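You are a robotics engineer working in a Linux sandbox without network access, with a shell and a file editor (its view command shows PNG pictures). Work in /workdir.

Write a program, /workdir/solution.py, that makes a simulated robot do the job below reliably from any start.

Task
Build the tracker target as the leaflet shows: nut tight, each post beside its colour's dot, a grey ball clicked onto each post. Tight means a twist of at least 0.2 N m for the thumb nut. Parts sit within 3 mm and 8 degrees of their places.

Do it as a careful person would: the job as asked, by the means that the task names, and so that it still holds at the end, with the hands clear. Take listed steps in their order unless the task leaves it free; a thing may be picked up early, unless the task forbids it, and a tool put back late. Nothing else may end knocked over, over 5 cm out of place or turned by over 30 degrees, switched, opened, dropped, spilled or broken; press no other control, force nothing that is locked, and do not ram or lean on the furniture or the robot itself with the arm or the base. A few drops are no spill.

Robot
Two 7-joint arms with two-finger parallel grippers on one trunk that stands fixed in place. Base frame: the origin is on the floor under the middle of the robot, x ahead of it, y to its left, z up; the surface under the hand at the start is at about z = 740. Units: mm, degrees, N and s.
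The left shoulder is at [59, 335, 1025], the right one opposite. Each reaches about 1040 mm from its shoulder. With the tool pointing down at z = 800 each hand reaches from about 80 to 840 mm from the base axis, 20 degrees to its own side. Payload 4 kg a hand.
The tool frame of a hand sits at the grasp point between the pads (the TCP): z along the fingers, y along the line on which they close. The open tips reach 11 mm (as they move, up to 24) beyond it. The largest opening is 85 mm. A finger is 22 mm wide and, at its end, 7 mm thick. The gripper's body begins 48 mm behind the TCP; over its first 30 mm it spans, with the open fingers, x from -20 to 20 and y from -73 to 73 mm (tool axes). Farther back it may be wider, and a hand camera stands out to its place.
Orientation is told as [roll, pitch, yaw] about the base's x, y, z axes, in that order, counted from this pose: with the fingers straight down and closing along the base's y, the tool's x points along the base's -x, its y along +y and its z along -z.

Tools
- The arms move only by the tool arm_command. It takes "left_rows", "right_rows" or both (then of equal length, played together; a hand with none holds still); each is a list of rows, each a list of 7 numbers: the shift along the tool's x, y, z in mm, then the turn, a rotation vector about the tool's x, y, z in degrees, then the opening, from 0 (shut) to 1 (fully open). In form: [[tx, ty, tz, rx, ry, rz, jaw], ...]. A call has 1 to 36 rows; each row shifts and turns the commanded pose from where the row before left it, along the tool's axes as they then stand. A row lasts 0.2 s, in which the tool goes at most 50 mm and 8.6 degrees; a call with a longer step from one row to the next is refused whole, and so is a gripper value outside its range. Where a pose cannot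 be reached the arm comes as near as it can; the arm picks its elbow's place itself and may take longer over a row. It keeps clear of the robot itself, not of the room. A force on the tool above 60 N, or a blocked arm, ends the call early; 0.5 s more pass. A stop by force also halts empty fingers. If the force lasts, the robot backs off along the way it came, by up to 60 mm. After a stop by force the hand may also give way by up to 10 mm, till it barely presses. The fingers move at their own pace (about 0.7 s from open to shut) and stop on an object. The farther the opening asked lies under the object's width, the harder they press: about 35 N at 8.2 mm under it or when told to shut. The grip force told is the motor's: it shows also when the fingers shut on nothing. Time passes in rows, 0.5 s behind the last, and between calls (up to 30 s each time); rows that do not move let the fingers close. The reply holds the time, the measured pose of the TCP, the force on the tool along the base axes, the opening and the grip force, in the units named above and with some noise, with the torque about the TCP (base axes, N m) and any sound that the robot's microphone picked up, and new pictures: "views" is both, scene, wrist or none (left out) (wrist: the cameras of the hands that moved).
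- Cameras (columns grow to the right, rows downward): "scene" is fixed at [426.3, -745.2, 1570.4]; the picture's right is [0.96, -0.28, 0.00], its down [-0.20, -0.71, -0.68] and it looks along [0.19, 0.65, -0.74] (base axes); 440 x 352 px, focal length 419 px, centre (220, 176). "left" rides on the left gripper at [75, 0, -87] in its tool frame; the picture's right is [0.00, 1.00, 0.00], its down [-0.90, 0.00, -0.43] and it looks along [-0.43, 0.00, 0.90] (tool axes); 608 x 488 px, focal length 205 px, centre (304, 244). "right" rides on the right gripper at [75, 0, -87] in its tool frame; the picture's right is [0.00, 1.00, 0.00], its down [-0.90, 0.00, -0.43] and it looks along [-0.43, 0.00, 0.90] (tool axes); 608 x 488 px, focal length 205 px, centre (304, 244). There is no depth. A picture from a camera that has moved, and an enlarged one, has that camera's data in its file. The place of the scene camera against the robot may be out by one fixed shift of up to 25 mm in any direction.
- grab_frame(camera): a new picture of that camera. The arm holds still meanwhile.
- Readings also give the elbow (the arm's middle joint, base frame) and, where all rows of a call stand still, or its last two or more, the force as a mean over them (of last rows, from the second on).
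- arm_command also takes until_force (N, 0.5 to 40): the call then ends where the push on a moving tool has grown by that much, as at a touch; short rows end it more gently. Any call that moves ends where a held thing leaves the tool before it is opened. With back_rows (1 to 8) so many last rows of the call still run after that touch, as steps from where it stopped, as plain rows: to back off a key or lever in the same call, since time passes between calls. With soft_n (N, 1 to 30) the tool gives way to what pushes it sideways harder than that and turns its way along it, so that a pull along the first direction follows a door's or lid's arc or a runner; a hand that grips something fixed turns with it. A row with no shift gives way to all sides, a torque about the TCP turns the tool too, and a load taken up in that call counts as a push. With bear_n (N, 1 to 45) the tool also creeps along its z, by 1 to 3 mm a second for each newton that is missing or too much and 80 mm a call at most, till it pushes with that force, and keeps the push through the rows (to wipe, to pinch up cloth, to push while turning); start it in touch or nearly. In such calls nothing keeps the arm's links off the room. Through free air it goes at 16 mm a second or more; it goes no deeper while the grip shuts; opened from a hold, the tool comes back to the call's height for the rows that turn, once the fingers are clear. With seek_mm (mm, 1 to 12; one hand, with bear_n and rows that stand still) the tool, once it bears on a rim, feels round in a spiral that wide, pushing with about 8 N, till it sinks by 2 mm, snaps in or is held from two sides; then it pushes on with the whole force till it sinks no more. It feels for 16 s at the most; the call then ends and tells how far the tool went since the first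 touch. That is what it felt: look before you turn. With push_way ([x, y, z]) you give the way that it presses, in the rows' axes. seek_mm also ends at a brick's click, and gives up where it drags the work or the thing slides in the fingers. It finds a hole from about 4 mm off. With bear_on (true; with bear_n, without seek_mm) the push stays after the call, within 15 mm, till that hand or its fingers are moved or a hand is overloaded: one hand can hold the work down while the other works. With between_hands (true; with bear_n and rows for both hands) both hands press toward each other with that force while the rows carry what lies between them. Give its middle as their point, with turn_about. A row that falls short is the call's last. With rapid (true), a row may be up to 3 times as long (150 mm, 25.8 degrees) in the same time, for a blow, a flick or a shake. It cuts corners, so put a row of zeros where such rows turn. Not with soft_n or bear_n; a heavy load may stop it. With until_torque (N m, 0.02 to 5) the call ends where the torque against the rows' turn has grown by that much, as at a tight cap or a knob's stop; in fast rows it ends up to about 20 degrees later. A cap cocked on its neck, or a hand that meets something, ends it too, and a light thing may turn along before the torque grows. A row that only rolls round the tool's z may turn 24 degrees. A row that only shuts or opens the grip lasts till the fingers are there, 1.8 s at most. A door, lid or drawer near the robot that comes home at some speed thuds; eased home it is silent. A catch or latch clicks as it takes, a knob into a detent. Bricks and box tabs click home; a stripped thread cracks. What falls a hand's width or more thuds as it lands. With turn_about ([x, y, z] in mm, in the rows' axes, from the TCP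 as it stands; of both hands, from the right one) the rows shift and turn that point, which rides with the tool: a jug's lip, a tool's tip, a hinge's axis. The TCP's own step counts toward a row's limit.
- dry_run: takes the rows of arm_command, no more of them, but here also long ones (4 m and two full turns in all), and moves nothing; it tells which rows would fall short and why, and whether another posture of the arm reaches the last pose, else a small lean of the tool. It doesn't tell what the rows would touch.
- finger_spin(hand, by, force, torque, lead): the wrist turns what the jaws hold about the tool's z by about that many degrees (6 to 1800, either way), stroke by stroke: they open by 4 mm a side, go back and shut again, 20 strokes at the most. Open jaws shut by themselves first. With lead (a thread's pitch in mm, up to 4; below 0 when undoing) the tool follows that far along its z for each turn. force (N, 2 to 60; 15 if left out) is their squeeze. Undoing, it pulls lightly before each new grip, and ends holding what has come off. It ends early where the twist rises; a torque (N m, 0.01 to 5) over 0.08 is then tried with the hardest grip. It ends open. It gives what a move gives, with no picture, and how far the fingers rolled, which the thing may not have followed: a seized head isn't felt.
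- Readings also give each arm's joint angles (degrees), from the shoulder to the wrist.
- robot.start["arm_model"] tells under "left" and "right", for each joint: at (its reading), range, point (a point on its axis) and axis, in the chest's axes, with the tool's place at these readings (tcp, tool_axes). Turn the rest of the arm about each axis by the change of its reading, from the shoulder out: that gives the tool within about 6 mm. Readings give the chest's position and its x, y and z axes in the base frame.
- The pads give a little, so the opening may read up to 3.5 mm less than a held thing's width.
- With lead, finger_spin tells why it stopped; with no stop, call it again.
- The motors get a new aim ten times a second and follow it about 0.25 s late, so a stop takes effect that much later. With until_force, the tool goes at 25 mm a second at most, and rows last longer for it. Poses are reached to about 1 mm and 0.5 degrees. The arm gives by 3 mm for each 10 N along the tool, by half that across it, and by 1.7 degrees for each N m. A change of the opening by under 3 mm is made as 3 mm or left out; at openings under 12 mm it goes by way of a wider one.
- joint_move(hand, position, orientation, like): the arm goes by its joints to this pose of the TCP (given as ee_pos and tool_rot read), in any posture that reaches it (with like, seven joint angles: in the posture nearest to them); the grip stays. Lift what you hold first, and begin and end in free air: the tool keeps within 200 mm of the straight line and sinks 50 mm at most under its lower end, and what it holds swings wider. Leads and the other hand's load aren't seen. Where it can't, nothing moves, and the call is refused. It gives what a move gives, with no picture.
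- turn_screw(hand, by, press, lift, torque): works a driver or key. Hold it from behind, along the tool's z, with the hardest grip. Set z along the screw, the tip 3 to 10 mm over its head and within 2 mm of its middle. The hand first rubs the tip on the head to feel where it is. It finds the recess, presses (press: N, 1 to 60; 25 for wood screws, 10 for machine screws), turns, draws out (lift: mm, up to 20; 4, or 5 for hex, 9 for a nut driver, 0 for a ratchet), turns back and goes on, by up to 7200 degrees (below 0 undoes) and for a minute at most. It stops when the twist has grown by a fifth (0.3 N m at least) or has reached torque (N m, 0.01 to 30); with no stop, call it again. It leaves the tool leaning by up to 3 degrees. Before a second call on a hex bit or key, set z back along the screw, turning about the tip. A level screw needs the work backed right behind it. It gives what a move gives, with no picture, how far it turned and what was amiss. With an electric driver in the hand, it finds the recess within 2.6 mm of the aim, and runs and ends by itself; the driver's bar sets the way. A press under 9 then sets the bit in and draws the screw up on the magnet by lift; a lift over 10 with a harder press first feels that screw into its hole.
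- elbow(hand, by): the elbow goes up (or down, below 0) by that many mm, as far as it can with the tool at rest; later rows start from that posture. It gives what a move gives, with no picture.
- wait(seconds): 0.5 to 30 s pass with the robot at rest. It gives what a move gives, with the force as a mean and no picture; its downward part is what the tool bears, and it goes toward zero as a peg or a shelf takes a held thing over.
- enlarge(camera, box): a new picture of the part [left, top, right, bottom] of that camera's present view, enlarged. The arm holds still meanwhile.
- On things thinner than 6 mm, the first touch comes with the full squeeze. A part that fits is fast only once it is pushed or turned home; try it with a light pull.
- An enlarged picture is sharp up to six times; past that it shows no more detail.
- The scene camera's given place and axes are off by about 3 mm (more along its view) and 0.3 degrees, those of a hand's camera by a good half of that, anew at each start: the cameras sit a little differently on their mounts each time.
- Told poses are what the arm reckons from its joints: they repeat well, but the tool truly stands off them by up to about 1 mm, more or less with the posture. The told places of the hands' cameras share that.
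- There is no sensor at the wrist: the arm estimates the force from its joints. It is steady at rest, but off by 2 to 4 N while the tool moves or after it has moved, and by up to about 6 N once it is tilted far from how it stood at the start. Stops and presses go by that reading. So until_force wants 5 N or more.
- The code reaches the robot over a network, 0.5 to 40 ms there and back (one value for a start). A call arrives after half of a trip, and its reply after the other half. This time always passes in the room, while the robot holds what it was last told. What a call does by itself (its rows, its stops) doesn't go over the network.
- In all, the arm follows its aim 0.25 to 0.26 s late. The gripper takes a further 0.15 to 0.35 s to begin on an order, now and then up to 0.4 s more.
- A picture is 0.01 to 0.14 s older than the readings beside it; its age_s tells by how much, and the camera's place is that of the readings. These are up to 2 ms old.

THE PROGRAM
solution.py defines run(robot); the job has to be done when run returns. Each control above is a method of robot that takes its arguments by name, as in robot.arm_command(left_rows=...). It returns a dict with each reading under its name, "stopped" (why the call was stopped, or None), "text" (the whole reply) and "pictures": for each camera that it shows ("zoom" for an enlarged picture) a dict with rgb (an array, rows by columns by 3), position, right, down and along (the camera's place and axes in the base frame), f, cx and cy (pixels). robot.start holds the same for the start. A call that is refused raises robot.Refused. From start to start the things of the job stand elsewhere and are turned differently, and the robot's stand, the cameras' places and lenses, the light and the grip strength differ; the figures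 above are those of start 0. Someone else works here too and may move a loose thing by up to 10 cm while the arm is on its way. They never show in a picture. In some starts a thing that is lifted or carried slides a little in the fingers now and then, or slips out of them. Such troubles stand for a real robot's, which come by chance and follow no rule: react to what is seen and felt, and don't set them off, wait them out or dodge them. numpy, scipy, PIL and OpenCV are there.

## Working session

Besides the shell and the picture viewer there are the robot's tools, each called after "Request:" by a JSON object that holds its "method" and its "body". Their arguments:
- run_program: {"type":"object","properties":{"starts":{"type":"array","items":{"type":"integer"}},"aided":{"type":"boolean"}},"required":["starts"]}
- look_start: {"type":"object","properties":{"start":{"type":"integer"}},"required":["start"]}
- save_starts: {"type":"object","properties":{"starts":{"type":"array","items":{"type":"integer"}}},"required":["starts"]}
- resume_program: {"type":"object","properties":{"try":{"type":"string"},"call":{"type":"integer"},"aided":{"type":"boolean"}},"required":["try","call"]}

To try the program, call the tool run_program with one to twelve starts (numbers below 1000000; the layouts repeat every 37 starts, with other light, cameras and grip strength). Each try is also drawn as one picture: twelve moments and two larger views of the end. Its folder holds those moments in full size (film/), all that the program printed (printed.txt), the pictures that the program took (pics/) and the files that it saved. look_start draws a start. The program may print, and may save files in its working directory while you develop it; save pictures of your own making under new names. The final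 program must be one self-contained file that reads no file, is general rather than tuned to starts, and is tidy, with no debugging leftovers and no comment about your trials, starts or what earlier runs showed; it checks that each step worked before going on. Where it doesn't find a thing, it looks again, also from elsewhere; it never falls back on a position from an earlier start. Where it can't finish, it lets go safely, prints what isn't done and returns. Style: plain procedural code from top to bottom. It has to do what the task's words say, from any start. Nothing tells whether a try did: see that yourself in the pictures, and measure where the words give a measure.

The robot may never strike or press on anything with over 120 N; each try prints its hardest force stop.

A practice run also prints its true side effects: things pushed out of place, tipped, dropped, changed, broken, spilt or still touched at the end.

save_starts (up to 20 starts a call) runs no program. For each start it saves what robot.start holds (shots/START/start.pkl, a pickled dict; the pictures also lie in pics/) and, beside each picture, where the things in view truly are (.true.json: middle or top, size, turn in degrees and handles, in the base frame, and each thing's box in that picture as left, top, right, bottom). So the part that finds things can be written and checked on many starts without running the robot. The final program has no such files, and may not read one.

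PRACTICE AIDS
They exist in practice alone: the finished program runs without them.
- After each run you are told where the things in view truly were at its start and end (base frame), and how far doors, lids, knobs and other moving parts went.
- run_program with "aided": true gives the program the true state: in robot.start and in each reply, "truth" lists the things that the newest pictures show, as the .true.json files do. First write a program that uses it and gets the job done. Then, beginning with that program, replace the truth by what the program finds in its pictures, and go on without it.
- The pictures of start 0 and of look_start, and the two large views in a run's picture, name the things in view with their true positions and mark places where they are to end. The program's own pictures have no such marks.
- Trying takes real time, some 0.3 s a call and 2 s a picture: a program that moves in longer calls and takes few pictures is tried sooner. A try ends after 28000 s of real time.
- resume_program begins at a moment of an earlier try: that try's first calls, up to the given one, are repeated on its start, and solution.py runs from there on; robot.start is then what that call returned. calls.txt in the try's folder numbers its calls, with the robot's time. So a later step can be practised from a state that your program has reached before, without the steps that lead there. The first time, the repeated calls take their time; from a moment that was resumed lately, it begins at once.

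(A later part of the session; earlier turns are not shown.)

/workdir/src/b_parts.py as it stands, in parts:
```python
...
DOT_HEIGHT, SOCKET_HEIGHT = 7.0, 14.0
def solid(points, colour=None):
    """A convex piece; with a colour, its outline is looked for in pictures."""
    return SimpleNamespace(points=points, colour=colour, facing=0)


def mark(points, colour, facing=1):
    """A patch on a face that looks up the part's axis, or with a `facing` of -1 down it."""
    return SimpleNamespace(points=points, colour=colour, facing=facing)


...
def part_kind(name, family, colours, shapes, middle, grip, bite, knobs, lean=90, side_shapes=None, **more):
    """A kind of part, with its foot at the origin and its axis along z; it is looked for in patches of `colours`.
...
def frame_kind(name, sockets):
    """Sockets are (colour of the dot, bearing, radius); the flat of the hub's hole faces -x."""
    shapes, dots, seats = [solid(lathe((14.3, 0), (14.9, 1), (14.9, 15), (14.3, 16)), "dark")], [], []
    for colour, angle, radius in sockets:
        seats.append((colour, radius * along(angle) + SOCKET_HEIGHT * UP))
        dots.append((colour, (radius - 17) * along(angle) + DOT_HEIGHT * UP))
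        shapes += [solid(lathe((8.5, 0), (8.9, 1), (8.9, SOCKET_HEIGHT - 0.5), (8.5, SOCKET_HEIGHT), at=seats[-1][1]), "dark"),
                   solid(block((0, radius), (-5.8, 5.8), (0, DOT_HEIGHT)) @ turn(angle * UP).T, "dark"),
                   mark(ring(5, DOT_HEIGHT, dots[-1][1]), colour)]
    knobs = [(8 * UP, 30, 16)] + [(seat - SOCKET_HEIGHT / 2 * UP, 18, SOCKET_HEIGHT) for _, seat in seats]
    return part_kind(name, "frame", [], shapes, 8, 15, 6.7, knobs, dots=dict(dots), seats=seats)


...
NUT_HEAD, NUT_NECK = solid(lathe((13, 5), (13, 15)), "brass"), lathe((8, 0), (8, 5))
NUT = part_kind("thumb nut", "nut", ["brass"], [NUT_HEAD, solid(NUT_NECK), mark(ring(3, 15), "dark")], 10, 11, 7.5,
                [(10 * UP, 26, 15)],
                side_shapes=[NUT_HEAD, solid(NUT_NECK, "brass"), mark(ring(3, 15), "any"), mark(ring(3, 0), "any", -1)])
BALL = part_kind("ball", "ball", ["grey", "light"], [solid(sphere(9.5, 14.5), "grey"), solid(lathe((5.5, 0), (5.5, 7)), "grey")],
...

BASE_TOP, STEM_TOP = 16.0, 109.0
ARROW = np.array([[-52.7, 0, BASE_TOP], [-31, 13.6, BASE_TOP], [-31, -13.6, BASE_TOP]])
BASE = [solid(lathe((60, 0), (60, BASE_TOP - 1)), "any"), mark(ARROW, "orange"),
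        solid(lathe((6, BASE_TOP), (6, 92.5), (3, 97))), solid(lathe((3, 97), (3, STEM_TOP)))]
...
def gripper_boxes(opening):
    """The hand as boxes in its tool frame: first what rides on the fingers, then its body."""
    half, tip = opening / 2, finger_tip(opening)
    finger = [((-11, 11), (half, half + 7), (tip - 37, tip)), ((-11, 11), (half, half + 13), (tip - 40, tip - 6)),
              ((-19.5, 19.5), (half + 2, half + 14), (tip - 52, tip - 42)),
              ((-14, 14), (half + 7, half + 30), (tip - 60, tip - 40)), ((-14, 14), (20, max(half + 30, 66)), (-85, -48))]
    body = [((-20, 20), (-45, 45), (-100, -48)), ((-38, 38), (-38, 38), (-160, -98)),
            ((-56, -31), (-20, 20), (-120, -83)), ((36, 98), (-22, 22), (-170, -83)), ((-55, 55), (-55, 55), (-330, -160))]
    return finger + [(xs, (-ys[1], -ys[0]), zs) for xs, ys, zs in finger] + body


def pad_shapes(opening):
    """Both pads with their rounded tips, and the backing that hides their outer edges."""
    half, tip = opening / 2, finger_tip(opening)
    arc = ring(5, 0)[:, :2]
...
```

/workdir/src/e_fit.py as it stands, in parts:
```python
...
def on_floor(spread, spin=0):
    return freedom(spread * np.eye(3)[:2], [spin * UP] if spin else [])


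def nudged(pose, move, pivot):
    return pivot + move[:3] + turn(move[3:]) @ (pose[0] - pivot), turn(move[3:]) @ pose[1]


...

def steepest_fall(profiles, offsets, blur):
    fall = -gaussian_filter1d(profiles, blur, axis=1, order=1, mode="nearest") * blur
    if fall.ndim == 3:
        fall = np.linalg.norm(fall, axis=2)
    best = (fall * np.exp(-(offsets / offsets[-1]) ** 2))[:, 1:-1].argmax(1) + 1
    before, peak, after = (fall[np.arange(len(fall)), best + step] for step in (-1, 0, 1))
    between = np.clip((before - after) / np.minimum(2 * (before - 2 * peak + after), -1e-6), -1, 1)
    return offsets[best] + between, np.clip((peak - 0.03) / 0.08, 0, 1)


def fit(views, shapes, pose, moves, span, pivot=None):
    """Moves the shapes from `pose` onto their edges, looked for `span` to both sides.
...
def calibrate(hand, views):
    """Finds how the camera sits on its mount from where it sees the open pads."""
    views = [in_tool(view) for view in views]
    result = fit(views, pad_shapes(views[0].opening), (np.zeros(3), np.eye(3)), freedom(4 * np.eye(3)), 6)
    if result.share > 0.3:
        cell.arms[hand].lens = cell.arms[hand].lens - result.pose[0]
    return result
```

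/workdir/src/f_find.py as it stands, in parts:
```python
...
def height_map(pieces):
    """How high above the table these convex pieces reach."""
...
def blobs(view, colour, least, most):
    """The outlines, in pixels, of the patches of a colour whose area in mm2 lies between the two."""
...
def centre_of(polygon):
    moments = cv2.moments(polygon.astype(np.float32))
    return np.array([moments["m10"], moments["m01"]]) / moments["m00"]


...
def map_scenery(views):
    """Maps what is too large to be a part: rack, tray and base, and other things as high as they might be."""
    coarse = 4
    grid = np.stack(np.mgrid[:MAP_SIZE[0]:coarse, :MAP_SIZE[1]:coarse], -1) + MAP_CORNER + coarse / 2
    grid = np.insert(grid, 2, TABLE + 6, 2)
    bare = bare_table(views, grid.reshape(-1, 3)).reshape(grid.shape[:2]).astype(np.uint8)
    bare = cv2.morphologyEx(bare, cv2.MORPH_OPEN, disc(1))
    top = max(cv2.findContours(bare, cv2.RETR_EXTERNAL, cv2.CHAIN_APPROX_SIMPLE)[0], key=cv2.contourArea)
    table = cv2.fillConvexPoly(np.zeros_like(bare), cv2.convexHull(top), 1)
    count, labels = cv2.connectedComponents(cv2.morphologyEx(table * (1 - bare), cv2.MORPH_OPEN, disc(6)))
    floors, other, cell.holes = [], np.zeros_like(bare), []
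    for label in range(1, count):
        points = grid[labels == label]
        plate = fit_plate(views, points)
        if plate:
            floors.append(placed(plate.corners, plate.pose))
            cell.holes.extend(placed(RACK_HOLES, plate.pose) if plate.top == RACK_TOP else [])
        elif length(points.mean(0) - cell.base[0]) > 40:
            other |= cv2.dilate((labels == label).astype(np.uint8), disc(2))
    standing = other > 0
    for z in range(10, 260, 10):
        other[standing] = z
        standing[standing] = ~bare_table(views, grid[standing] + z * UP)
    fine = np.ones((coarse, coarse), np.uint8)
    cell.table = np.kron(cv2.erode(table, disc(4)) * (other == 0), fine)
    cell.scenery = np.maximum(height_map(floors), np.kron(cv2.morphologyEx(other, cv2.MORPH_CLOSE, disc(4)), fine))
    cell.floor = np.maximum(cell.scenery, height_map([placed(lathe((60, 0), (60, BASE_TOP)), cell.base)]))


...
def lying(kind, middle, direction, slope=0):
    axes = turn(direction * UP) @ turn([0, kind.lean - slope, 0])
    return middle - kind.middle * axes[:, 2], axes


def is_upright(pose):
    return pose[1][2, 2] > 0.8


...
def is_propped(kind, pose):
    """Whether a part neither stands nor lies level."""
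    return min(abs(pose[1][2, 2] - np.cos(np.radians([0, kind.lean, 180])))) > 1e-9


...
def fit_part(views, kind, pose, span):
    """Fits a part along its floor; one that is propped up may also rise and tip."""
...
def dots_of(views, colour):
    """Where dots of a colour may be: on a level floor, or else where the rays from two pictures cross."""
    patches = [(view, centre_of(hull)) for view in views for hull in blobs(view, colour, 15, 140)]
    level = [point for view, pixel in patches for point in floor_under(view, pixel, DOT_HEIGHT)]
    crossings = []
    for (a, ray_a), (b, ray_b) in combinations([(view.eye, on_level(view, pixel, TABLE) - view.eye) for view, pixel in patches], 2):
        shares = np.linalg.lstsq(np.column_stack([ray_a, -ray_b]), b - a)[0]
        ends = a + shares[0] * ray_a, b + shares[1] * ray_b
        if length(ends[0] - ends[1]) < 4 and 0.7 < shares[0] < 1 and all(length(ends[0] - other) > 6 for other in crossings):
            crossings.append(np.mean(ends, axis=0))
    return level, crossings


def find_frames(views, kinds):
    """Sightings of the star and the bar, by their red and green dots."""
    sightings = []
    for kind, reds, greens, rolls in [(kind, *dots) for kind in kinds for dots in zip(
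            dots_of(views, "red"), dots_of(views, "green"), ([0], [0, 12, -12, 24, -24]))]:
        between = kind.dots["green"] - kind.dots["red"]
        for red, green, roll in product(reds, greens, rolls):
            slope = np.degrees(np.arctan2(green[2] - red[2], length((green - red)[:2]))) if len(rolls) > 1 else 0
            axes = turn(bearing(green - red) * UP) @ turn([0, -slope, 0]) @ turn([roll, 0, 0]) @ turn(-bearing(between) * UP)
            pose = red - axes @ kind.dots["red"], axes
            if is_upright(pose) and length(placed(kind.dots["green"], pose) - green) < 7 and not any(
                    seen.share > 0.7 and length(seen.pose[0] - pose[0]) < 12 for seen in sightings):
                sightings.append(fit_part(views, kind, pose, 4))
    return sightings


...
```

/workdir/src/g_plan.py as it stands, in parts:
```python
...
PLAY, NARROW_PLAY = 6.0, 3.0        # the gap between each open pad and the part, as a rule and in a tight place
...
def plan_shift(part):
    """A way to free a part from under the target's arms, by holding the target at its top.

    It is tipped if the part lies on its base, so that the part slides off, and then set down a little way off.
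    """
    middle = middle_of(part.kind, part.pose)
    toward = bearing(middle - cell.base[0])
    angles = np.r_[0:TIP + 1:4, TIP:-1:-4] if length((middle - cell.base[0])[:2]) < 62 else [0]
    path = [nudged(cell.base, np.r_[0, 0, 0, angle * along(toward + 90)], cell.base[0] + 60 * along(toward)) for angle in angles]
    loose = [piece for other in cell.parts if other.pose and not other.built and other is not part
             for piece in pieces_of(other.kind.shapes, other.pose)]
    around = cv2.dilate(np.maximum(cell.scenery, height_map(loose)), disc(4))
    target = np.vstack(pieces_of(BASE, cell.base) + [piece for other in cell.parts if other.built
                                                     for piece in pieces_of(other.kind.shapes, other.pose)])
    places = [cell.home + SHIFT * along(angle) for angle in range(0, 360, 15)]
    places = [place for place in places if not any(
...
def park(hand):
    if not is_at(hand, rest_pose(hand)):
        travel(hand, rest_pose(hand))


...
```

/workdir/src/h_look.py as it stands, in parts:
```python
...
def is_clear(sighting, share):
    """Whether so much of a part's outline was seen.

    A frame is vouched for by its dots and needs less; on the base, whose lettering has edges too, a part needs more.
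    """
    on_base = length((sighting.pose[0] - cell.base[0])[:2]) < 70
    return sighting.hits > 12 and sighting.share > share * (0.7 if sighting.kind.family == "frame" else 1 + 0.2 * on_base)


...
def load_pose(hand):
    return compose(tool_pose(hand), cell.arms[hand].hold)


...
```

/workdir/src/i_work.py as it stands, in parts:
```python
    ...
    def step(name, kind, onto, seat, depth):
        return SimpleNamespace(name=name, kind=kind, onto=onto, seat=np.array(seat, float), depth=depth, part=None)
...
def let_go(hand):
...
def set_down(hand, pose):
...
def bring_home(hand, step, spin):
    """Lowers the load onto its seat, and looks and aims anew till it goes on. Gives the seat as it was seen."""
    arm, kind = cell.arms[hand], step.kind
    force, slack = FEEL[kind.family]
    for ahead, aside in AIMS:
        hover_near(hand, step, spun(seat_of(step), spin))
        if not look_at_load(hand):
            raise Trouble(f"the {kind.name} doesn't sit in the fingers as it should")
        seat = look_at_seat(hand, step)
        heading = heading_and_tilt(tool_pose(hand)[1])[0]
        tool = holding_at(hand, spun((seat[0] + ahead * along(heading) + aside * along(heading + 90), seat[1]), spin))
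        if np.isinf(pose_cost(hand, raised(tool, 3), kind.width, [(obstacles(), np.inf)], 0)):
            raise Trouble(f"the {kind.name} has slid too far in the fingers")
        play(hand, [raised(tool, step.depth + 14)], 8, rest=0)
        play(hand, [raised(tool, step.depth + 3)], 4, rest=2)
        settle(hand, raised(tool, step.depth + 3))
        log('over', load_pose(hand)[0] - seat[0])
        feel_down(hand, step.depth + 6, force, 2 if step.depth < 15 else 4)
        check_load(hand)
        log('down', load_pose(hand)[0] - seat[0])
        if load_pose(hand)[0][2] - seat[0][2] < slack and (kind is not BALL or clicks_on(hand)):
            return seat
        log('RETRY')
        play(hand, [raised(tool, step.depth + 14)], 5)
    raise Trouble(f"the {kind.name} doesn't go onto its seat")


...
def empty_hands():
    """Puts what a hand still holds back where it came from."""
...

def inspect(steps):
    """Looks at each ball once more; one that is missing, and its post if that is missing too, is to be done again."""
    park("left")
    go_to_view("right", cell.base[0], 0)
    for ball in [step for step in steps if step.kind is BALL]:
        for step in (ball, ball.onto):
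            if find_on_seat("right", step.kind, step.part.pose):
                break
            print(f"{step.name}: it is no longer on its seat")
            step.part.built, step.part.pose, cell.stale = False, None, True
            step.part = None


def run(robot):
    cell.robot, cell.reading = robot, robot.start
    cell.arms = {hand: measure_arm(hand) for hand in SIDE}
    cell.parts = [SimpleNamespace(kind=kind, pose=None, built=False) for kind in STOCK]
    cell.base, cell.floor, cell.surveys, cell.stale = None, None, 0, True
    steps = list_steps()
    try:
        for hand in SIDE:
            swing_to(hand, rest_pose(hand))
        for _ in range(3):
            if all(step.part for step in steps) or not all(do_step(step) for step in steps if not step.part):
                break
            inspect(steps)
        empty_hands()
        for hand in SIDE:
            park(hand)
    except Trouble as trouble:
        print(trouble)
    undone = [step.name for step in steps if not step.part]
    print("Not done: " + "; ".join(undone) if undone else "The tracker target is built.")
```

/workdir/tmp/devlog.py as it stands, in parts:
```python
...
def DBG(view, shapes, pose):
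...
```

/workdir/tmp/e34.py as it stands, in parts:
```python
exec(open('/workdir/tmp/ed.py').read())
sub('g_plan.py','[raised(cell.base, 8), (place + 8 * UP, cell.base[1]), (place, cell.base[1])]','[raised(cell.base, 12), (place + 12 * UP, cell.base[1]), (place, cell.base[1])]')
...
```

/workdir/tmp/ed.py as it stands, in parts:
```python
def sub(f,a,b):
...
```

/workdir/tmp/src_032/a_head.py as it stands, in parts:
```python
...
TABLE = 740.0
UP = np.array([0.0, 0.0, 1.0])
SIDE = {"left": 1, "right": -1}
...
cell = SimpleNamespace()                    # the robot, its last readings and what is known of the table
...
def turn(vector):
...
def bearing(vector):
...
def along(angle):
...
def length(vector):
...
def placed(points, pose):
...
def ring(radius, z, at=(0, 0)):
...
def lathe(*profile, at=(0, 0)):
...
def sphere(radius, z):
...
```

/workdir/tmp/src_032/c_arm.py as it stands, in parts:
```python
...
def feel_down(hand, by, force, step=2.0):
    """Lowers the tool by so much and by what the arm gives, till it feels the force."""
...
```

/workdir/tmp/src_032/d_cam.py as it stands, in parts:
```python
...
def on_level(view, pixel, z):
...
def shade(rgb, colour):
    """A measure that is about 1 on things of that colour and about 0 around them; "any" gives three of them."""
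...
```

```bash
cd /workdir; cat > tmp/final.sh <<'E'
#!/bin/bash
# builds the final file: src without the log lines
cd /workdir; cat src/[a-y]_*.py | grep -v -E '^\s*(log|DBG)\(' > tmp/final.py; python -m py_compile tmp/final.py && wc -l tmp/final.py
E
chmod +x tmp/final.sh; tmp/final.sh; awk 'length>120{print FILENAME":"FNR": "length}' src/*.py | while IFS=: read f n l; do sed -n "${n}p" $f | grep -v -E '^\s*(log|DBG)\(' | sed "s|^|$f:$n:$l |"; done
python - <<'E'
import ast,re,collections
s=open('/workdir/tmp/final.py').read(); t=ast.parse(s)
names=collections.Counter(re.findall(r'[A-Za-z_]\w*',s))
print('once:',[n.name for n in ast.walk(t) if isinstance(n,ast.FunctionDef) and names[n.name]<2],[n.id for n in ast.walk(t) if isinstance(n,ast.Name) and isinstance(n.ctx,ast.Store) and names[n.id]<2])
for f in ast.walk(t):
    if isinstance(f,ast.FunctionDef):
        st={n.id for n in ast.walk(f) if isinstance(n,ast.Name) and isinstance(n.ctx,ast.Store)}|{a.arg for a in f.args.args}
        ld={n.id for n in ast.walk(f) if isinstance(n,ast.Name) and isinstance(n.ctx,ast.Load)}
        if st-ld-{'_'}: print(f.name,st-ld-{'_'})
E
```

```text
1559 tmp/final.py
src/b_parts.py:37: 124     return part_kind(name, "spacer", ["light", "grey"], shapes, height / 2, height - 5, 11, [(height / 2 * UP, 22, height)],
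src/b_parts.py:43: 124     shapes = [solid(lathe((5.9, 10), (5.9, top - 2), (4.9, top)), colour), solid(lathe((2, 0), (2.9, 1), (2.9, 10)), "any"),
src/b_parts.py:55: 127         shapes += [solid(lathe((8.5, 0), (8.9, 1), (8.9, SOCKET_HEIGHT - 0.5), (8.5, SOCKET_HEIGHT), at=seats[-1][1]), "dark"),
src/b_parts.py:70: 129 BALL = part_kind("ball", "ball", ["grey", "light"], [solid(sphere(9.5, 14.5), "grey"), solid(lathe((5.5, 0), (5.5, 7)), "grey")],
src/b_parts.py:93: 122               ((-14, 14), (half + 7, half + 30), (tip - 60, tip - 40)), ((-14, 14), (20, max(half + 30, 66)), (-85, -48))]
src/b_parts.py:95: 123             ((-56, -31), (-20, 20), (-120, -83)), ((36, 98), (-22, 22), (-170, -83)), ((-55, 55), (-55, 55), (-330, -160))]
src/e_fit.py:47: 123             profiles = shade(cv2.remap(view.rgb, across, None, cv2.INTER_LINEAR, None, cv2.BORDER_REPLICATE), shape.colour)
src/f_find.py:62: 126     arrows = [on_level(view, centre_of(hull), TABLE + BASE_TOP) for view in views for hull in blobs(view, "orange", 200, 400)]
src/f_find.py:63: 121     guesses = [(arrow - turn(yaw * UP) @ ARROW.mean(0), turn(yaw * UP)) for arrow in arrows for yaw in range(0, 360, 20)]
src/f_find.py:121: 125     return SimpleNamespace(corners=corners, top=top, pose=fit(views, [solid(corners, "any")], pose, on_floor(8, 5), 12).pose)
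src/f_find.py:184: 129     return sighting.share + is_upright(sighting.pose) * (0.05 + 0.15 * in_hole) - 0.12 * is_propped(sighting.kind, sighting.pose)
src/f_find.py:207: 131                     sightings += [fit_part(views, seen.kind, lying(seen.kind, middle, direction, slope), 5) for slope in (12, -12)]
src/f_find.py:216: 132     for (a, ray_a), (b, ray_b) in combinations([(view.eye, on_level(view, pixel, TABLE) - view.eye) for view, pixel in patches], 2):
src/f_find.py:219: 125         if length(ends[0] - ends[1]) < 4 and 0.7 < shares[0] < 1 and all(length(ends[0] - other) > 6 for other in crossings):
src/f_find.py:232: 125             axes = turn(bearing(green - red) * UP) @ turn([0, -slope, 0]) @ turn([roll, 0, 0]) @ turn(-bearing(between) * UP)
src/g_plan.py:191: 121                 best = SimpleNamespace(cost=total, hand=hand, grip=grip, goal=goal, aim="rescue", part=part, width=width,
src/g_plan.py:204: 129     path = [nudged(cell.base, np.r_[0, 0, 0, angle * along(toward + 90)], cell.base[0] + 60 * along(toward)) for angle in angles]
src/h_look.py:54: 122     return sighting.hits > 12 and sighting.share > share * (0.7 if sighting.kind.family == "frame" else 1 + 0.2 * on_base)
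src/i_work.py:156: 125     stopped = play(hand, [(place, axes @ turn([0, 0, back + angle])) for angle in range(3, by + 1, 3)], **options)["stopped"]
once: ['run'] []
bring_home {'arm'}
```

```bash
cd /workdir; cp -r src tmp/src_038; cat tmp/ed.py; cat > tmp/e40.py <<'E'
exec(open('/workdir/tmp/ed.py').read())
sub('b_parts.py','''    return part_kind(name, "spacer", ["light", "grey"], shapes, height / 2, height - 5, 11, [(height / 2 * UP, 22, height)],
                     side_shapes=[solid(lathe((10, 0.3), (10, height - 0.3)), "grey")])
''','''    return part_kind(name, "spacer", ["light", "grey"], shapes, middle=height / 2, grip=height - 5, bite=11,
                     knobs=[(height / 2 * UP, 22, height)],
                     side_shapes=[solid(lathe((10, 0.3), (10, height - 0.3)), "grey")])
''')
sub('b_parts.py','''    shapes = [solid(lathe((5.9, 10), (5.9, top - 2), (4.9, top)), colour), solid(lathe((2, 0), (2.9, 1), (2.9, 10)), "any"),
              solid(lathe((1.5, top), (1.5, top + 5.5), (1, top + 6)), "any")]
    return part_kind(colour + " post", "post", [colour], shapes, 10 + body / 2, top - 8, 13,
                     [(z * UP, 12, body) for z in (15, 10 + body / 2, top - 7)])
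''','''    shapes = [solid(lathe((5.9, 10), (5.9, top - 2), (4.9, top)), colour),
              solid(lathe((2, 0), (2.9, 1), (2.9, 10)), "any"),
              solid(lathe((1.5, top), (1.5, top + 5.5), (1, top + 6)), "any")]
    return part_kind(colour + " post", "post", [colour], shapes, middle=10 + body / 2, grip=top - 8, bite=13,
                     knobs=[(z * UP, 12, body) for z in (15, 10 + body / 2, top - 7)])
''')
sub('b_parts.py','''        shapes += [solid(lathe((8.5, 0), (8.9, 1), (8.9, SOCKET_HEIGHT - 0.5), (8.5, SOCKET_HEIGHT), at=seats[-1][1]), "dark"),
''','''        socket = lathe((8.5, 0), (8.9, 1), (8.9, SOCKET_HEIGHT - 0.5), (8.5, SOCKET_HEIGHT), at=seats[-1][1])
        shapes += [solid(socket, "dark"),
''')
sub('b_parts.py','''    return part_kind(name, "frame", [], shapes, 8, 15, 6.7, knobs, dots=dict(dots), seats=seats)
''','''    return part_kind(name, "frame", [], shapes, middle=8, grip=15, bite=6.7, knobs=knobs, dots=dict(dots), seats=seats)
''')
sub('b_parts.py','''NUT = part_kind("thumb nut", "nut", ["brass"], [NUT_HEAD, solid(NUT_NECK), mark(ring(3, 15), "dark")], 10, 11, 7.5,
                [(10 * UP, 26, 15)],
''','''NUT = part_kind("thumb nut", "nut", ["brass"], [NUT_HEAD, solid(NUT_NECK), mark(ring(3, 15), "dark")],
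                middle=10, grip=11, bite=7.5, knobs=[(10 * UP, 26, 15)],
''')
sub('b_parts.py','''BALL = part_kind("ball", "ball", ["grey", "light"], [solid(sphere(9.5, 14.5), "grey"), solid(lathe((5.5, 0), (5.5, 7)), "grey")],
                 14.5, 14.5, 7, [(14.5 * UP, 19, 19)], lean=74)
''','''BALL = part_kind("ball", "ball", ["grey", "light"],
                 [solid(sphere(9.5, 14.5), "grey"), solid(lathe((5.5, 0), (5.5, 7)), "grey")],
                 middle=14.5, grip=14.5, bite=7, knobs=[(14.5 * UP, 19, 19)], lean=74)
''')
sub('b_parts.py','''    finger = [((-11, 11), (half, half + 7), (tip - 37, tip)), ((-11, 11), (half, half + 13), (tip - 40, tip - 6)),
              ((-19.5, 19.5), (half + 2, half + 14), (tip - 52, tip - 42)),
              ((-14, 14), (half + 7, half + 30), (tip - 60, tip - 40)), ((-14, 14), (20, max(half + 30, 66)), (-85, -48))]
    body = [((-20, 20), (-45, 45), (-100, -48)), ((-38, 38), (-38, 38), (-160, -98)),
            ((-56, -31), (-20, 20), (-120, -83)), ((36, 98), (-22, 22), (-170, -83)), ((-55, 55), (-55, 55), (-330, -160))]
''','''    finger = [((-11, 11), (half, half + 7), (tip - 37, tip)),
              ((-11, 11), (half, half + 13), (tip - 40, tip - 6)),
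              ((-19.5, 19.5), (half + 2, half + 14), (tip - 52, tip - 42)),
              ((-14, 14), (half + 7, half + 30), (tip - 60, tip - 40)),
              ((-14, 14), (20, max(half + 30, 66)), (-85, -48))]
    body = [((-20, 20), (-45, 45), (-100, -48)),
            ((-38, 38), (-38, 38), (-160, -98)),
            ((-56, -31), (-20, 20), (-120, -83)),
            ((36, 98), (-22, 22), (-170, -83)),
            ((-55, 55), (-55, 55), (-330, -160))]
''')
sub('e_fit.py','''            profiles = shade(cv2.remap(view.rgb, across, None, cv2.INTER_LINEAR, None, cv2.BORDER_REPLICATE), shape.colour)
            found.append((points[keep], normals[keep], *steepest_fall(profiles, offsets, max(1.0, scale / 6))))
''','''            strips = cv2.remap(view.rgb, across, None, cv2.INTER_LINEAR, None, cv2.BORDER_REPLICATE)
            gaps, clear = steepest_fall(shade(strips, shape.colour), offsets, max(1.0, scale / 6))
            found.append((points[keep], normals[keep], gaps, clear))
''')
sub('e_fit.py','''def steepest_fall(profiles, offsets, blur):
''','''def steepest_fall(profiles, offsets, blur):
    """Where each profile falls most steeply, with a bias toward its middle, and how clear that fall is."""
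''')
sub('e_fit.py','''        cell.arms[hand].lens = cell.arms[hand].lens - result.pose[0]
    return result
''','''        cell.arms[hand].lens = cell.arms[hand].lens - result.pose[0]
''')
sub('f_find.py','''    arrows = [on_level(view, centre_of(hull), TABLE + BASE_TOP) for view in views for hull in blobs(view, "orange", 200, 400)]
    guesses = [(arrow - turn(yaw * UP) @ ARROW.mean(0), turn(yaw * UP)) for arrow in arrows for yaw in range(0, 360, 20)]
''','''    arrows = [on_level(view, centre_of(hull), TABLE + BASE_TOP)
              for view in views for hull in blobs(view, "orange", 200, 400)]
    guesses = [(arrow - turn(yaw * UP) @ ARROW.mean(0), turn(yaw * UP))
               for arrow in arrows for yaw in range(0, 360, 20)]
''')
sub('f_find.py','''    return SimpleNamespace(corners=corners, top=top, pose=fit(views, [solid(corners, "any")], pose, on_floor(8, 5), 12).pose)
''','''    result = fit(views, [solid(corners, "any")], pose, on_floor(8, 5), 12)
    return SimpleNamespace(corners=corners, top=top, pose=result.pose)
''')
sub('f_find.py','''    return sighting.share + is_upright(sighting.pose) * (0.05 + 0.15 * in_hole) - 0.12 * is_propped(sighting.kind, sighting.pose)
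''','''    credit = is_upright(sighting.pose) * (0.05 + 0.15 * in_hole) - 0.12 * is_propped(sighting.kind, sighting.pose)
    return sighting.share + credit
''')
sub('f_find.py','''                    sightings += [fit_part(views, seen.kind, lying(seen.kind, middle, direction, slope), 5) for slope in (12, -12)]
''','''                    sightings += [fit_part(views, seen.kind, lying(seen.kind, middle, direction, slope), 5)
                                  for slope in (12, -12)]
''')
sub('f_find.py','''    crossings = []
    for (a, ray_a), (b, ray_b) in combinations([(view.eye, on_level(view, pixel, TABLE) - view.eye) for view, pixel in patches], 2):
''','''    rays, crossings = [(view.eye, on_level(view, pixel, TABLE) - view.eye) for view, pixel in patches], []
    for (a, ray_a), (b, ray_b) in combinations(rays, 2):
''')
sub('f_find.py','''        if length(ends[0] - ends[1]) < 4 and 0.7 < shares[0] < 1 and all(length(ends[0] - other) > 6 for other in crossings):
''','''        is_new = all(length(ends[0] - other) > 6 for other in crossings)
        if is_new and length(ends[0] - ends[1]) < 4 and 0.7 < shares[0] < 1:
''')
sub('f_find.py','''    sightings = []
    for kind, reds, greens, rolls in [(kind, *dots) for kind in kinds for dots in zip(
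            dots_of(views, "red"), dots_of(views, "green"), ([0], [0, 12, -12, 24, -24]))]:
        between = kind.dots["green"] - kind.dots["red"]
        for red, green, roll in product(reds, greens, rolls):
            slope = np.degrees(np.arctan2(green[2] - red[2], length((green - red)[:2]))) if len(rolls) > 1 else 0
            axes = turn(bearing(green - red) * UP) @ turn([0, -slope, 0]) @ turn([roll, 0, 0]) @ turn(-bearing(between) * UP)
            pose = red - axes @ kind.dots["red"], axes
            if is_upright(pose) and length(placed(kind.dots["green"], pose) - green) < 7 and not any(
                    seen.share > 0.7 and length(seen.pose[0] - pose[0]) < 12 for seen in sightings):
                sightings.append(fit_part(views, kind, pose, 4))
    return sightings
''','''    if not kinds:
        return []
    (level_reds, other_reds), (level_greens, other_greens) = dots_of(views, "red"), dots_of(views, "green")
    guesses = [(red, green, 0, 0) for red, green in product(level_reds, level_greens)]
    for red, green, roll in product(other_reds, other_greens, (0, 12, -12, 24, -24)):
        guesses.append((red, green, np.degrees(np.arctan2(green[2] - red[2], length((green - red)[:2]))), roll))
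    sightings = []
    for kind, (red, green, slope, roll) in product(kinds, guesses):
        axes = (turn(bearing(green - red) * UP) @ turn([0, -slope, 0]) @ turn([roll, 0, 0])
                @ turn(-bearing(kind.dots["green"] - kind.dots["red"]) * UP))
        pose = red - axes @ kind.dots["red"], axes
        is_known = any(seen.share > 0.7 and length(seen.pose[0] - pose[0]) < 12 for seen in sightings)
        if is_upright(pose) and length(placed(kind.dots["green"], pose) - green) < 7 and not is_known:
            sightings.append(fit_part(views, kind, pose, 4))
    return sightings
''')
sub('g_plan.py','''                best = SimpleNamespace(cost=total, hand=hand, grip=grip, goal=goal, aim="rescue", part=part, width=width,
                                       play=NARROW_PLAY)
''','''                best = SimpleNamespace(cost=total, hand=hand, grip=grip, goal=goal, aim="rescue", part=part,
                                       width=width, play=NARROW_PLAY)
''')
sub('g_plan.py','''    path = [nudged(cell.base, np.r_[0, 0, 0, angle * along(toward + 90)], cell.base[0] + 60 * along(toward)) for angle in angles]
''','''    rim = cell.base[0] + BASE_RADIUS * along(toward)
    path = [nudged(cell.base, np.r_[0, 0, 0, angle * along(toward + 90)], rim) for angle in angles]
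''')
sub('g_plan.py','length((middle - cell.base[0])[:2]) < 62 else','length((middle - cell.base[0])[:2]) < BASE_RADIUS + 2 else')
sub('b_parts.py','BASE_TOP, STEM_TOP = 16.0, 109.0','BASE_RADIUS, BASE_TOP, STEM_TOP = 60.0, 16.0, 109.0')
sub('b_parts.py','BASE = [solid(lathe((60, 0), (60, BASE_TOP - 1)), "any")','BASE = [solid(lathe((BASE_RADIUS, 0), (BASE_RADIUS, BASE_TOP - 1)), "any")')
sub('f_find.py','height_map([placed(lathe((60, 0), (60, BASE_TOP)), cell.base)])','height_map([placed(ring(BASE_RADIUS, BASE_TOP), cell.base)])')
sub('h_look.py','''    on_base = length((sighting.pose[0] - cell.base[0])[:2]) < 70
    return sighting.hits > 12 and sighting.share > share * (0.7 if sighting.kind.family == "frame" else 1 + 0.2 * on_base)
''','''    on_base = length((sighting.pose[0] - cell.base[0])[:2]) < BASE_RADIUS + 10
    factor = 0.7 if sighting.kind.family == "frame" else 1.2 if on_base else 1
    return sighting.hits > 12 and sighting.share > share * factor
''')
sub('i_work.py','''    stopped = play(hand, [(place, axes @ turn([0, 0, back + angle])) for angle in range(3, by + 1, 3)], **options)["stopped"]
''','''    path = [(place, axes @ turn([0, 0, back + angle])) for angle in range(3, by + 1, 3)]
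    stopped = play(hand, path, **options)["stopped"]
''')
sub('i_work.py','''    arm, kind = cell.arms[hand], step.kind
    force, slack''','''    kind = step.kind
    force, slack''')
sub('i_work.py','''def run(robot):''','''def stand_clear(hand):
    """Puts a load back where it came from, or else down on what lies under it, and takes the hand away."""
    arm = cell.arms[hand]
    with suppress(Trouble):
        if arm.load:
            set_down(hand, arm.origin)
    try:
        if arm.load:
            feel_down(hand, load_pose(hand)[0][2] - TABLE, 5)
            let_go(hand)
        park(hand)
    except Trouble as trouble:
        print(f"The {hand} hand is not parked: {trouble}")


def run(robot):''')
sub('i_work.py','''            inspect(steps)
        empty_hands()
        for hand in SIDE:
            park(hand)
    except Trouble as trouble:
        print(trouble)
''','''            inspect(steps)
    except Trouble as trouble:
        print(trouble)
    for hand in SIDE:
        stand_clear(hand)
''')
E
python tmp/e40.py; tail -c 200 src/h_look.py | cat -A | tail -4; tail -c 100 src/g_plan.py | cat -A; tmp/final.sh; awk 'length>120' tmp/final.py; cat tmp/t_survey2.py
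```

```text
def sub(f,a,b):
    f='/workdir/src/'+f; s=open(f).read(); assert s.count(a)==1,(f,a,s.count(a)); open(f,'w').write(s.replace(a,b))
def cut(f,a,b,new):
    f='/workdir/src/'+f; s=open(f).read(); i=s.index(a); j=s.index(b,i) if b else len(s); open(f,'w').write(s[:i]+new+s[j:])
.pose if length(result.pose[0] - frame.pose[0]) > 5 else (frame.pose[0], result.pose[1])$
            if frame.kind is STAR:$
                move_target(frame.pose, pose)$
            frame.pose = pose$
, 35)$
        travel(hand, pose)$
        with suppress(Trouble):$
            swing_to(hand, pose)$
$
$
1595 tmp/final.py
exec(open('/workdir/tmp/off.py').read())
_log=log; log=lambda *a:None
for run in sys.argv[1:]:
    k=int(run.split('start')[1]); V,lens=first_survey(run)
    cell.base=find_base(V); map_scenery(V)
    for v in V: blank_out(v,BASE[1:],cell.base)
    S=[s for s in sight_parts(V,STOCK) if is_clear(s,.52)]
    T=truth(k%37); out=[]; used=set()
    for s in S:
        c=placed([0,0,s.kind.height/2],s.pose)
        d,i=min((length(c-t['centre']),i) for i,t in enumerate(T) if NAMES.get(t['name'],t['name'])==s.kind.name)
        if d<15: used.add(i)
        if (d>4.5 and s.kind.family!='frame' and not (s.kind is BALL and s.share>.6)) or s.share<.66: out.append(f"{s.kind.name[:7]}:{s.share:.2f}/{d:.0f}"+('' if is_upright(s.pose) else 'L')+(f'@{c[:2].round()}' if d>15 else ''))
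    hd=[min(length(s.pose[0]-h) for h in cell.holes) for s in S if s.kind.family=='post' and abs(s.pose[0][2]-744)<.1]
    _log(run,len(S),'holes',np.array(hd),'ball min',min(s.share for s in S if s.kind is BALL),' '.join(out),'MISSED',[(T[i]['name'],T[i]['centre']) for i in range(len(T)) if i not in used])
```

```bash
cd /workdir; printf '\n\n' >> src/h_look.py; sed -i 's/r=calibrate(h,\(.*\)); log(run,h,cell.arms\[h\].lens,r.share)/calibrate(h,\1)/' tmp/off.py; python tmp/t_survey2.py 032_start26 032_start28 032_start30 2>&1 | cut -c1-250; tmp/mk.sh
```

```text
032_start26 17 holes [1.53, 1.29, 1.92, 1.72] ball min 0.85  MISSED []
032_start28 17 holes [1.7, 2.19, 1.16, 1.6] ball min 0.87  MISSED []
032_start30 17 holes [1.94, 1.53, 1.65, 2.1] ball min 0.76  MISSED []
1648 solution.py
```

Request:
{"method": "run_program", "body": {"starts": [54,55,56,57,58,59]}}

```text
start 54: the program ran to its end; ended at 2263 s after 989 calls; force stops 0; side effects: none; picture: runs/039_start54/film.png
truly, at the start (base frame, mm): short spacer middle [713.0, 332.0, 750.0], turned 80.0 degrees; four-armed star middle [763.0, 204.0, 748.0], turned -85.0 degrees; long spacer middle [471.0, -545.0, 755.0], turned 67.0 degrees; two-armed bar middle [399.0, -114.0, 748.0], turned 50.0 degrees; long post middle [587.0, 255.0, 784.0], turned -90.0 degrees; medium post middle [533.0, 205.0, 774.0], turned -90.0 degrees; short post middle [426.0, -18.0, 760.0], turned 178.0 degrees; medium post middle [587.0, 205.0, 774.0], turned -90.0 degrees; long post middle [587.0, 155.0, 784.0], turned -90.0 degrees; short post middle [561.0, 325.0, 760.0], turned -89.0 degrees; thumb nut middle [504.0, -226.0, 747.0], turned 7.0 degrees; marker ball middle [450.0, -314.0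, 752.0], turned 61.0 degrees; marker ball middle [548.0, -264.0, 752.0], turned -177.0 degrees; marker ball middle [405.0, -409.0, 752.0], turned -55.0 degrees; marker ball middle [632.0, -193.0, 752.0], turned 134.0 degrees; marker ball middle [628.0, -292.0, 752.0], turned -147.0 degrees
truly, at the end (base frame, mm): short spacer middle [532.0, -85.0, 766.0], turned 25.0 degrees; four-armed star middle [535.0, -83.0, 784.0], turned -102.0 degrees; two-armed bar middle [536.0, -84.0, 830.0], turned -102.0 degrees; long post middle [631.0, -135.0, 746.0], turned -179.0 degrees; medium post middle [647.0, -97.0, 747.0], turned -128.0 degrees; short post middle [484.0, -66.0, 846.0], turned 175.0 degrees; medium post middle [481.0, -125.0, 810.0], turned -95.0 degrees; long post middle [554.0, -172.0, 822.0], turned -125.0 degrees; short post middle [521.0, -26.0, 792.0], turned -165.0 degrees; thumb nut middle [533.0, -84.0, 845.0], turned -23.0 degrees; marker ball middle [674.0, -122.0, 749.0], turned -131.0 degrees; marker ball middle [556.0, -182.0, 868.0], turned -29.0 degrees; marker ball middle [461.0, -282.0, 752.0], turned -3.0 degrees; marker ball middle [529.0, -51.0, 791.0], turned -170.0 degrees; tennis ball middle [656.0, -526.0, 777.0], turned 120.0 degrees; black dish middle [656.0, -526.0, 751.0], turned -60.0 degrees
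bar on the stem: the bar is no longer between the fingers
ball on the green post on the bar: the seat for the ball is not to be seen
ball on the green post on the bar: the seat for the ball is not to be seen
ball on the green post on the bar: the seat for the ball is not to be seen
ball on the green post on the bar: the seat for the ball is not to be seen
ball on the green post on the bar: the seat for the ball is not to be seen
Not done: ball on the green post on the bar

start 55: the program ran to its end; ended at 1060 s after 476 calls; force stops 0; side effects: none; picture: runs/039_start55/film.png
truly, at the start (base frame, mm): short spacer middle [557.0, 125.0, 750.0], turned -23.0 degrees; four-armed star middle [816.0, 109.0, 748.0], turned -88.0 degrees; long spacer middle [825.0, -31.0, 755.0], turned 92.0 degrees; two-armed bar middle [822.0, -284.0, 748.0], turned -86.0 degrees; long post middle [687.0, 305.0, 784.0], turned -90.0 degrees; medium post middle [633.0, 255.0, 774.0], turned -90.0 degrees; short post middle [616.0, 164.0, 760.0], turned -48.0 degrees; medium post middle [687.0, 255.0, 774.0], turned -90.0 degrees; long post middle [687.0, 205.0, 784.0], turned -90.0 degrees; short post middle [454.0, 285.0, 760.0], turned 8.0 degrees; thumb nut middle [726.0, -152.0, 747.0], turned 163.0 degrees; marker ball middle [556.0, -217.0, 752.0], turned -71.0 degrees; marker ball middle [633.0, -345.0, 760.0], turned -90.0 degrees; marker ball middle [577.0, -327.0, 752.0], turned 79.0 degrees; marker ball middle [587.0, -168.0, 752.0], turned -122.0 degrees; marker ball middle [657.0, -384.0, 760.0], turned -35.0 degrees
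truly, at the end (base frame, mm): short spacer middle [675.0, -45.0, 766.0], turned -5.0 degrees; four-armed star middle [677.0, -43.0, 784.0], turned -91.0 degrees; long spacer middle [675.0, -44.0, 807.0], turned 111.0 degrees; two-armed bar middle [678.0, -44.0, 830.0], turned -91.0 degrees; long post middle [708.0, -119.0, 820.0], turned -120.0 degrees; medium post middle [722.0, 10.0, 810.0], turned -105.0 degrees; short post middle [640.0, 34.0, 800.0], turned 11.0 degrees; medium post middle [632.0, -94.0, 810.0], turned -75.0 degrees; long post middle [732.0, -50.0, 866.0], turned -106.0 degrees; short post middle [623.0, -37.0, 846.0], turned -8.0 degrees; thumb nut middle [675.0, -45.0, 845.0], turned -145.0 degrees; marker ball middle [640.0, 34.0, 827.0], turned -57.0 degrees; marker ball middle [732.0, -50.0, 913.0], turned -61.0 degrees; marker ball middle [623.0, -37.0, 873.0], turned 107.0 degrees; marker ball middle [708.0, -119.0, 867.0], turned -122.0 degrees; marker ball middle [632.0, -94.0, 847.0], turned 10.0 degrees
The tracker target is built.

start 56: the program ran to its end; ended at 1035 s after 469 calls; force stops 0; side effects: none; picture: runs/039_start56/film.png
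truly, at the start (base frame, mm): short spacer middle [607.0, 74.0, 750.0], turned -99.0 degrees; four-armed star middle [859.0, 274.0, 748.0], turned -87.0 degrees; long spacer middle [773.0, 63.0, 755.0], turned -124.0 degrees; two-armed bar middle [805.0, -347.0, 748.0], turned 96.0 degrees; long post middle [687.0, 305.0, 784.0], turned -90.0 degrees; medium post middle [633.0, 255.0, 774.0], turned -90.0 degrees; short post middle [536.0, 204.0, 760.0], turned -21.0 degrees; medium post middle [687.0, 255.0, 774.0], turned -90.0 degrees; long post middle [687.0, 205.0, 784.0], turned -90.0 degrees; short post middle [568.0, 323.0, 760.0], turned -38.0 degrees; thumb nut middle [713.0, -223.0, 747.0], turned 127.0 degrees; marker ball middle [533.0, -245.0, 752.0], turned -47.0 degrees; marker ball middle [537.0, -307.0, 752.0], turned 110.0 degrees; marker ball middle [668.0, -482.0, 752.0], turned -12.0 degrees; marker ball middle [655.0, -282.0, 760.0], turned 0.0 degrees; marker ball middle [694.0, -345.0, 760.0], turned 75.0 degrees
truly, at the end (base frame, mm): short spacer middle [674.0, -45.0, 766.0], turned -114.0 degrees; four-armed star middle [677.0, -43.0, 784.0], turned -90.0 degrees; long spacer middle [675.0, -46.0, 807.0], turned -159.0 degrees; two-armed bar middle [678.0, -45.0, 830.0], turned -91.0 degrees; long post middle [710.0, -119.0, 820.0], turned -120.0 degrees; medium post middle [722.0, 10.0, 810.0], turned -105.0 degrees; short post middle [624.0, -37.0, 846.0], turned -38.0 degrees; medium post middle [633.0, -95.0, 810.0], turned -60.0 degrees; long post middle [733.0, -51.0, 866.0], turned -110.0 degrees; short post middle [640.0, 33.0, 800.0], turned -68.0 degrees; thumb nut middle [675.0, -45.0, 845.0], turned 103.0 degrees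; marker ball middle [633.0, -95.0, 847.0], turned -55.0 degrees; marker ball middle [733.0, -51.0, 913.0], turned 154.0 degrees; marker ball middle [722.0, 10.0, 847.0], turned 3.0 degrees; marker ball middle [710.0, -119.0, 867.0], turned 14.0 degrees; marker ball middle [624.0, -37.0, 873.0], turned 104.0 degrees
The tracker target is built.

start 57: the program ran to its end; ended at 1590 s after 695 calls; force stops 0; side effects: none; picture: runs/039_start57/film.png
truly, at the start (base frame, mm): short spacer middle [729.0, -129.0, 750.0], turned -12.0 degrees; four-armed star middle [742.0, 103.0, 748.0], turned 176.0 degrees; long spacer middle [456.0, -413.0, 755.0], turned 111.0 degrees; two-armed bar middle [739.0, -233.0, 748.0], turned -69.0 degrees; long post middle [587.0, 205.0, 784.0], turned -90.0 degrees; medium post middle [533.0, 155.0, 774.0], turned -90.0 degrees; short post middle [502.0, 121.0, 760.0], turned -26.0 degrees; medium post middle [587.0, 155.0, 774.0], turned -90.0 degrees; long post middle [587.0, 105.0, 784.0], turned -90.0 degrees; short post middle [448.0, 173.0, 760.0], turned 19.0 degrees; thumb nut middle [555.0, -329.0, 747.0], turned -13.0 degrees; marker ball middle [485.0, -335.0, 752.0], turned 79.0 degrees; marker ball middle [518.0, -383.0, 760.0], turned -117.0 degrees; marker ball middle [357.0, -352.0, 752.0], turned 115.0 degrees; marker ball middle [658.0, -311.0, 752.0], turned 50.0 degrees; marker ball middle [700.0, -352.0, 752.0], turned 65.0 degrees
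truly, at the end (base frame, mm): four-armed star middle [577.0, -143.0, 784.0], turned -90.0 degrees; long spacer middle [574.0, -145.0, 807.0], turned 66.0 degrees; two-armed bar middle [578.0, -145.0, 830.0], turned -91.0 degrees; long post middle [610.0, -219.0, 820.0], turned -116.0 degrees; medium post middle [622.0, -90.0, 810.0], turned -106.0 degrees; short post middle [524.0, -137.0, 846.0], turned -73.0 degrees; medium post middle [533.0, -195.0, 810.0], turned -136.0 degrees; long post middle [633.0, -151.0, 866.0], turned -125.0 degrees; short post middle [540.0, -67.0, 800.0], turned 3.0 degrees; thumb nut middle [575.0, -145.0, 845.0], turned -48.0 degrees; marker ball middle [524.0, -137.0, 873.0], turned 107.0 degrees; marker ball middle [540.0, -67.0, 827.0], turned -86.0 degrees; marker ball middle [633.0, -151.0, 913.0], turned 154.0 degrees; marker ball middle [622.0, -90.0, 847.0], turned 92.0 degrees; marker ball middle [610.0, -219.0, 867.0], turned 85.0 degrees; marker ball middle [533.0, -195.0, 847.0], turned -116.0 degrees
star on the stem: the fingers closed to 0.0 mm instead of on the star
long spacer on the stem: the long spacer is no longer between the fingers
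red post on the star: the red post is no longer between the fingers
The tracker target is built.

start 58: the program ran to its end; ended at 1387 s after 606 calls; force stops 0; side effects: none; picture: runs/039_start58/film.png
truly, at the start (base frame, mm): short spacer middle [518.0, -88.0, 750.0], turned -151.0 degrees; four-armed star middle [809.0, 169.0, 748.0], turned 82.0 degrees; long spacer middle [623.0, 54.0, 755.0], turned 138.0 degrees; two-armed bar middle [650.0, -145.0, 748.0], turned -85.0 degrees; long post middle [687.0, 305.0, 784.0], turned -90.0 degrees; medium post middle [633.0, 255.0, 774.0], turned -90.0 degrees; short post middle [498.0, 182.0, 760.0], turned 102.0 degrees; medium post middle [687.0, 255.0, 774.0], turned -90.0 degrees; long post middle [687.0, 205.0, 784.0], turned -90.0 degrees; short post middle [497.0, 252.0, 760.0], turned 101.0 degrees; thumb nut middle [771.0, -72.0, 747.0], turned 92.0 degrees; marker ball middle [643.0, -217.0, 752.0], turned -77.0 degrees; marker ball middle [633.0, -345.0, 760.0], turned -90.0 degrees; marker ball middle [569.0, -322.0, 752.0], turned 135.0 degrees; marker ball middle [697.0, -194.0, 752.0], turned 14.0 degrees; marker ball middle [687.0, -345.0, 760.0], turned -90.0 degrees
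truly, at the end (base frame, mm): short spacer middle [674.0, -45.0, 766.0], turned -157.0 degrees; four-armed star middle [677.0, -43.0, 784.0], turned -90.0 degrees; long spacer middle [675.0, -44.0, 807.0], turned 138.0 degrees; two-armed bar middle [678.0, -45.0, 830.0], turned -90.0 degrees; long post middle [709.0, -119.0, 820.0], turned -120.0 degrees; medium post middle [722.0, 10.0, 810.0], turned -106.0 degrees; short post middle [640.0, 33.0, 800.0], turned 86.0 degrees; medium post middle [632.0, -95.0, 810.0], turned -75.0 degrees; long post middle [732.0, -50.0, 866.0], turned -106.0 degrees; short post middle [624.0, -38.0, 846.0], turned 71.0 degrees; thumb nut middle [675.0, -45.0, 845.0], turned -8.0 degrees; marker ball middle [732.0, -50.0, 913.0], turned -64.0 degrees; marker ball middle [640.0, 33.0, 827.0], turned -60.0 degrees; marker ball middle [624.0, -38.0, 873.0], turned 165.0 degrees; marker ball middle [722.0, 10.0, 847.0], turned 29.0 degrees; marker ball middle [632.0, -95.0, 847.0], turned -76.0 degrees
red post on the bar: the red post is no longer between the fingers
The tracker target is built.

start 59: the program ran to its end; ended at 1215 s after 538 calls; force stops 0; side effects: none; picture: runs/039_start59/film.png
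truly, at the start (base frame, mm): short spacer middle [456.0, 144.0, 750.0], turned 44.0 degrees; four-armed star middle [725.0, 189.0, 748.0], turned 164.0 degrees; long spacer middle [709.0, -149.0, 755.0], turned -129.0 degrees; two-armed bar middle [698.0, 10.0, 748.0], turned 11.0 degrees; long post middle [587.0, 205.0, 784.0], turned -90.0 degrees; medium post middle [533.0, 155.0, 774.0], turned -90.0 degrees; short post middle [400.0, 33.0, 760.0], turned 154.0 degrees; medium post middle [587.0, 155.0, 774.0], turned -90.0 degrees; long post middle [587.0, 105.0, 784.0], turned -90.0 degrees; short post middle [432.0, 218.0, 760.0], turned 9.0 degrees; thumb nut middle [588.0, -269.0, 747.0], turned 20.0 degrees; marker ball middle [406.0, -282.0, 752.0], turned -150.0 degrees; marker ball middle [524.0, -320.0, 752.0], turned -43.0 degrees; marker ball middle [356.0, -447.0, 752.0], turned 18.0 degrees; marker ball middle [629.0, -319.0, 752.0], turned -74.0 degrees; marker ball middle [552.0, -403.0, 760.0], turned -16.0 degrees
truly, at the end (base frame, mm): short spacer middle [575.0, -145.0, 766.0], turned -22.0 degrees; four-armed star middle [577.0, -143.0, 784.0], turned -90.0 degrees; long spacer middle [575.0, -145.0, 807.0], turned -173.0 degrees; two-armed bar middle [578.0, -144.0, 830.0], turned -90.0 degrees; long post middle [610.0, -219.0, 820.0], turned -120.0 degrees; medium post middle [621.0, -90.0, 810.0], turned -105.0 degrees; short post middle [524.0, -138.0, 846.0], turned 154.0 degrees; medium post middle [532.0, -196.0, 810.0], turned -135.0 degrees; long post middle [633.0, -150.0, 866.0], turned -119.0 degrees; short post middle [538.0, -67.0, 800.0], turned -21.0 degrees; thumb nut middle [575.0, -145.0, 845.0], turned -24.0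 degrees; marker ball middle [524.0, -138.0, 873.0], turned -135.0 degrees; marker ball middle [610.0, -219.0, 867.0], turned -28.0 degrees; marker ball middle [633.0, -150.0, 913.0], turned 49.0 degrees; marker ball middle [621.0, -90.0, 847.0], turned -29.0 degrees; marker ball middle [538.0, -67.0, 827.0], turned 28.0 degrees
short spacer on the stem: the short spacer has left its place
The tracker target is built.
```

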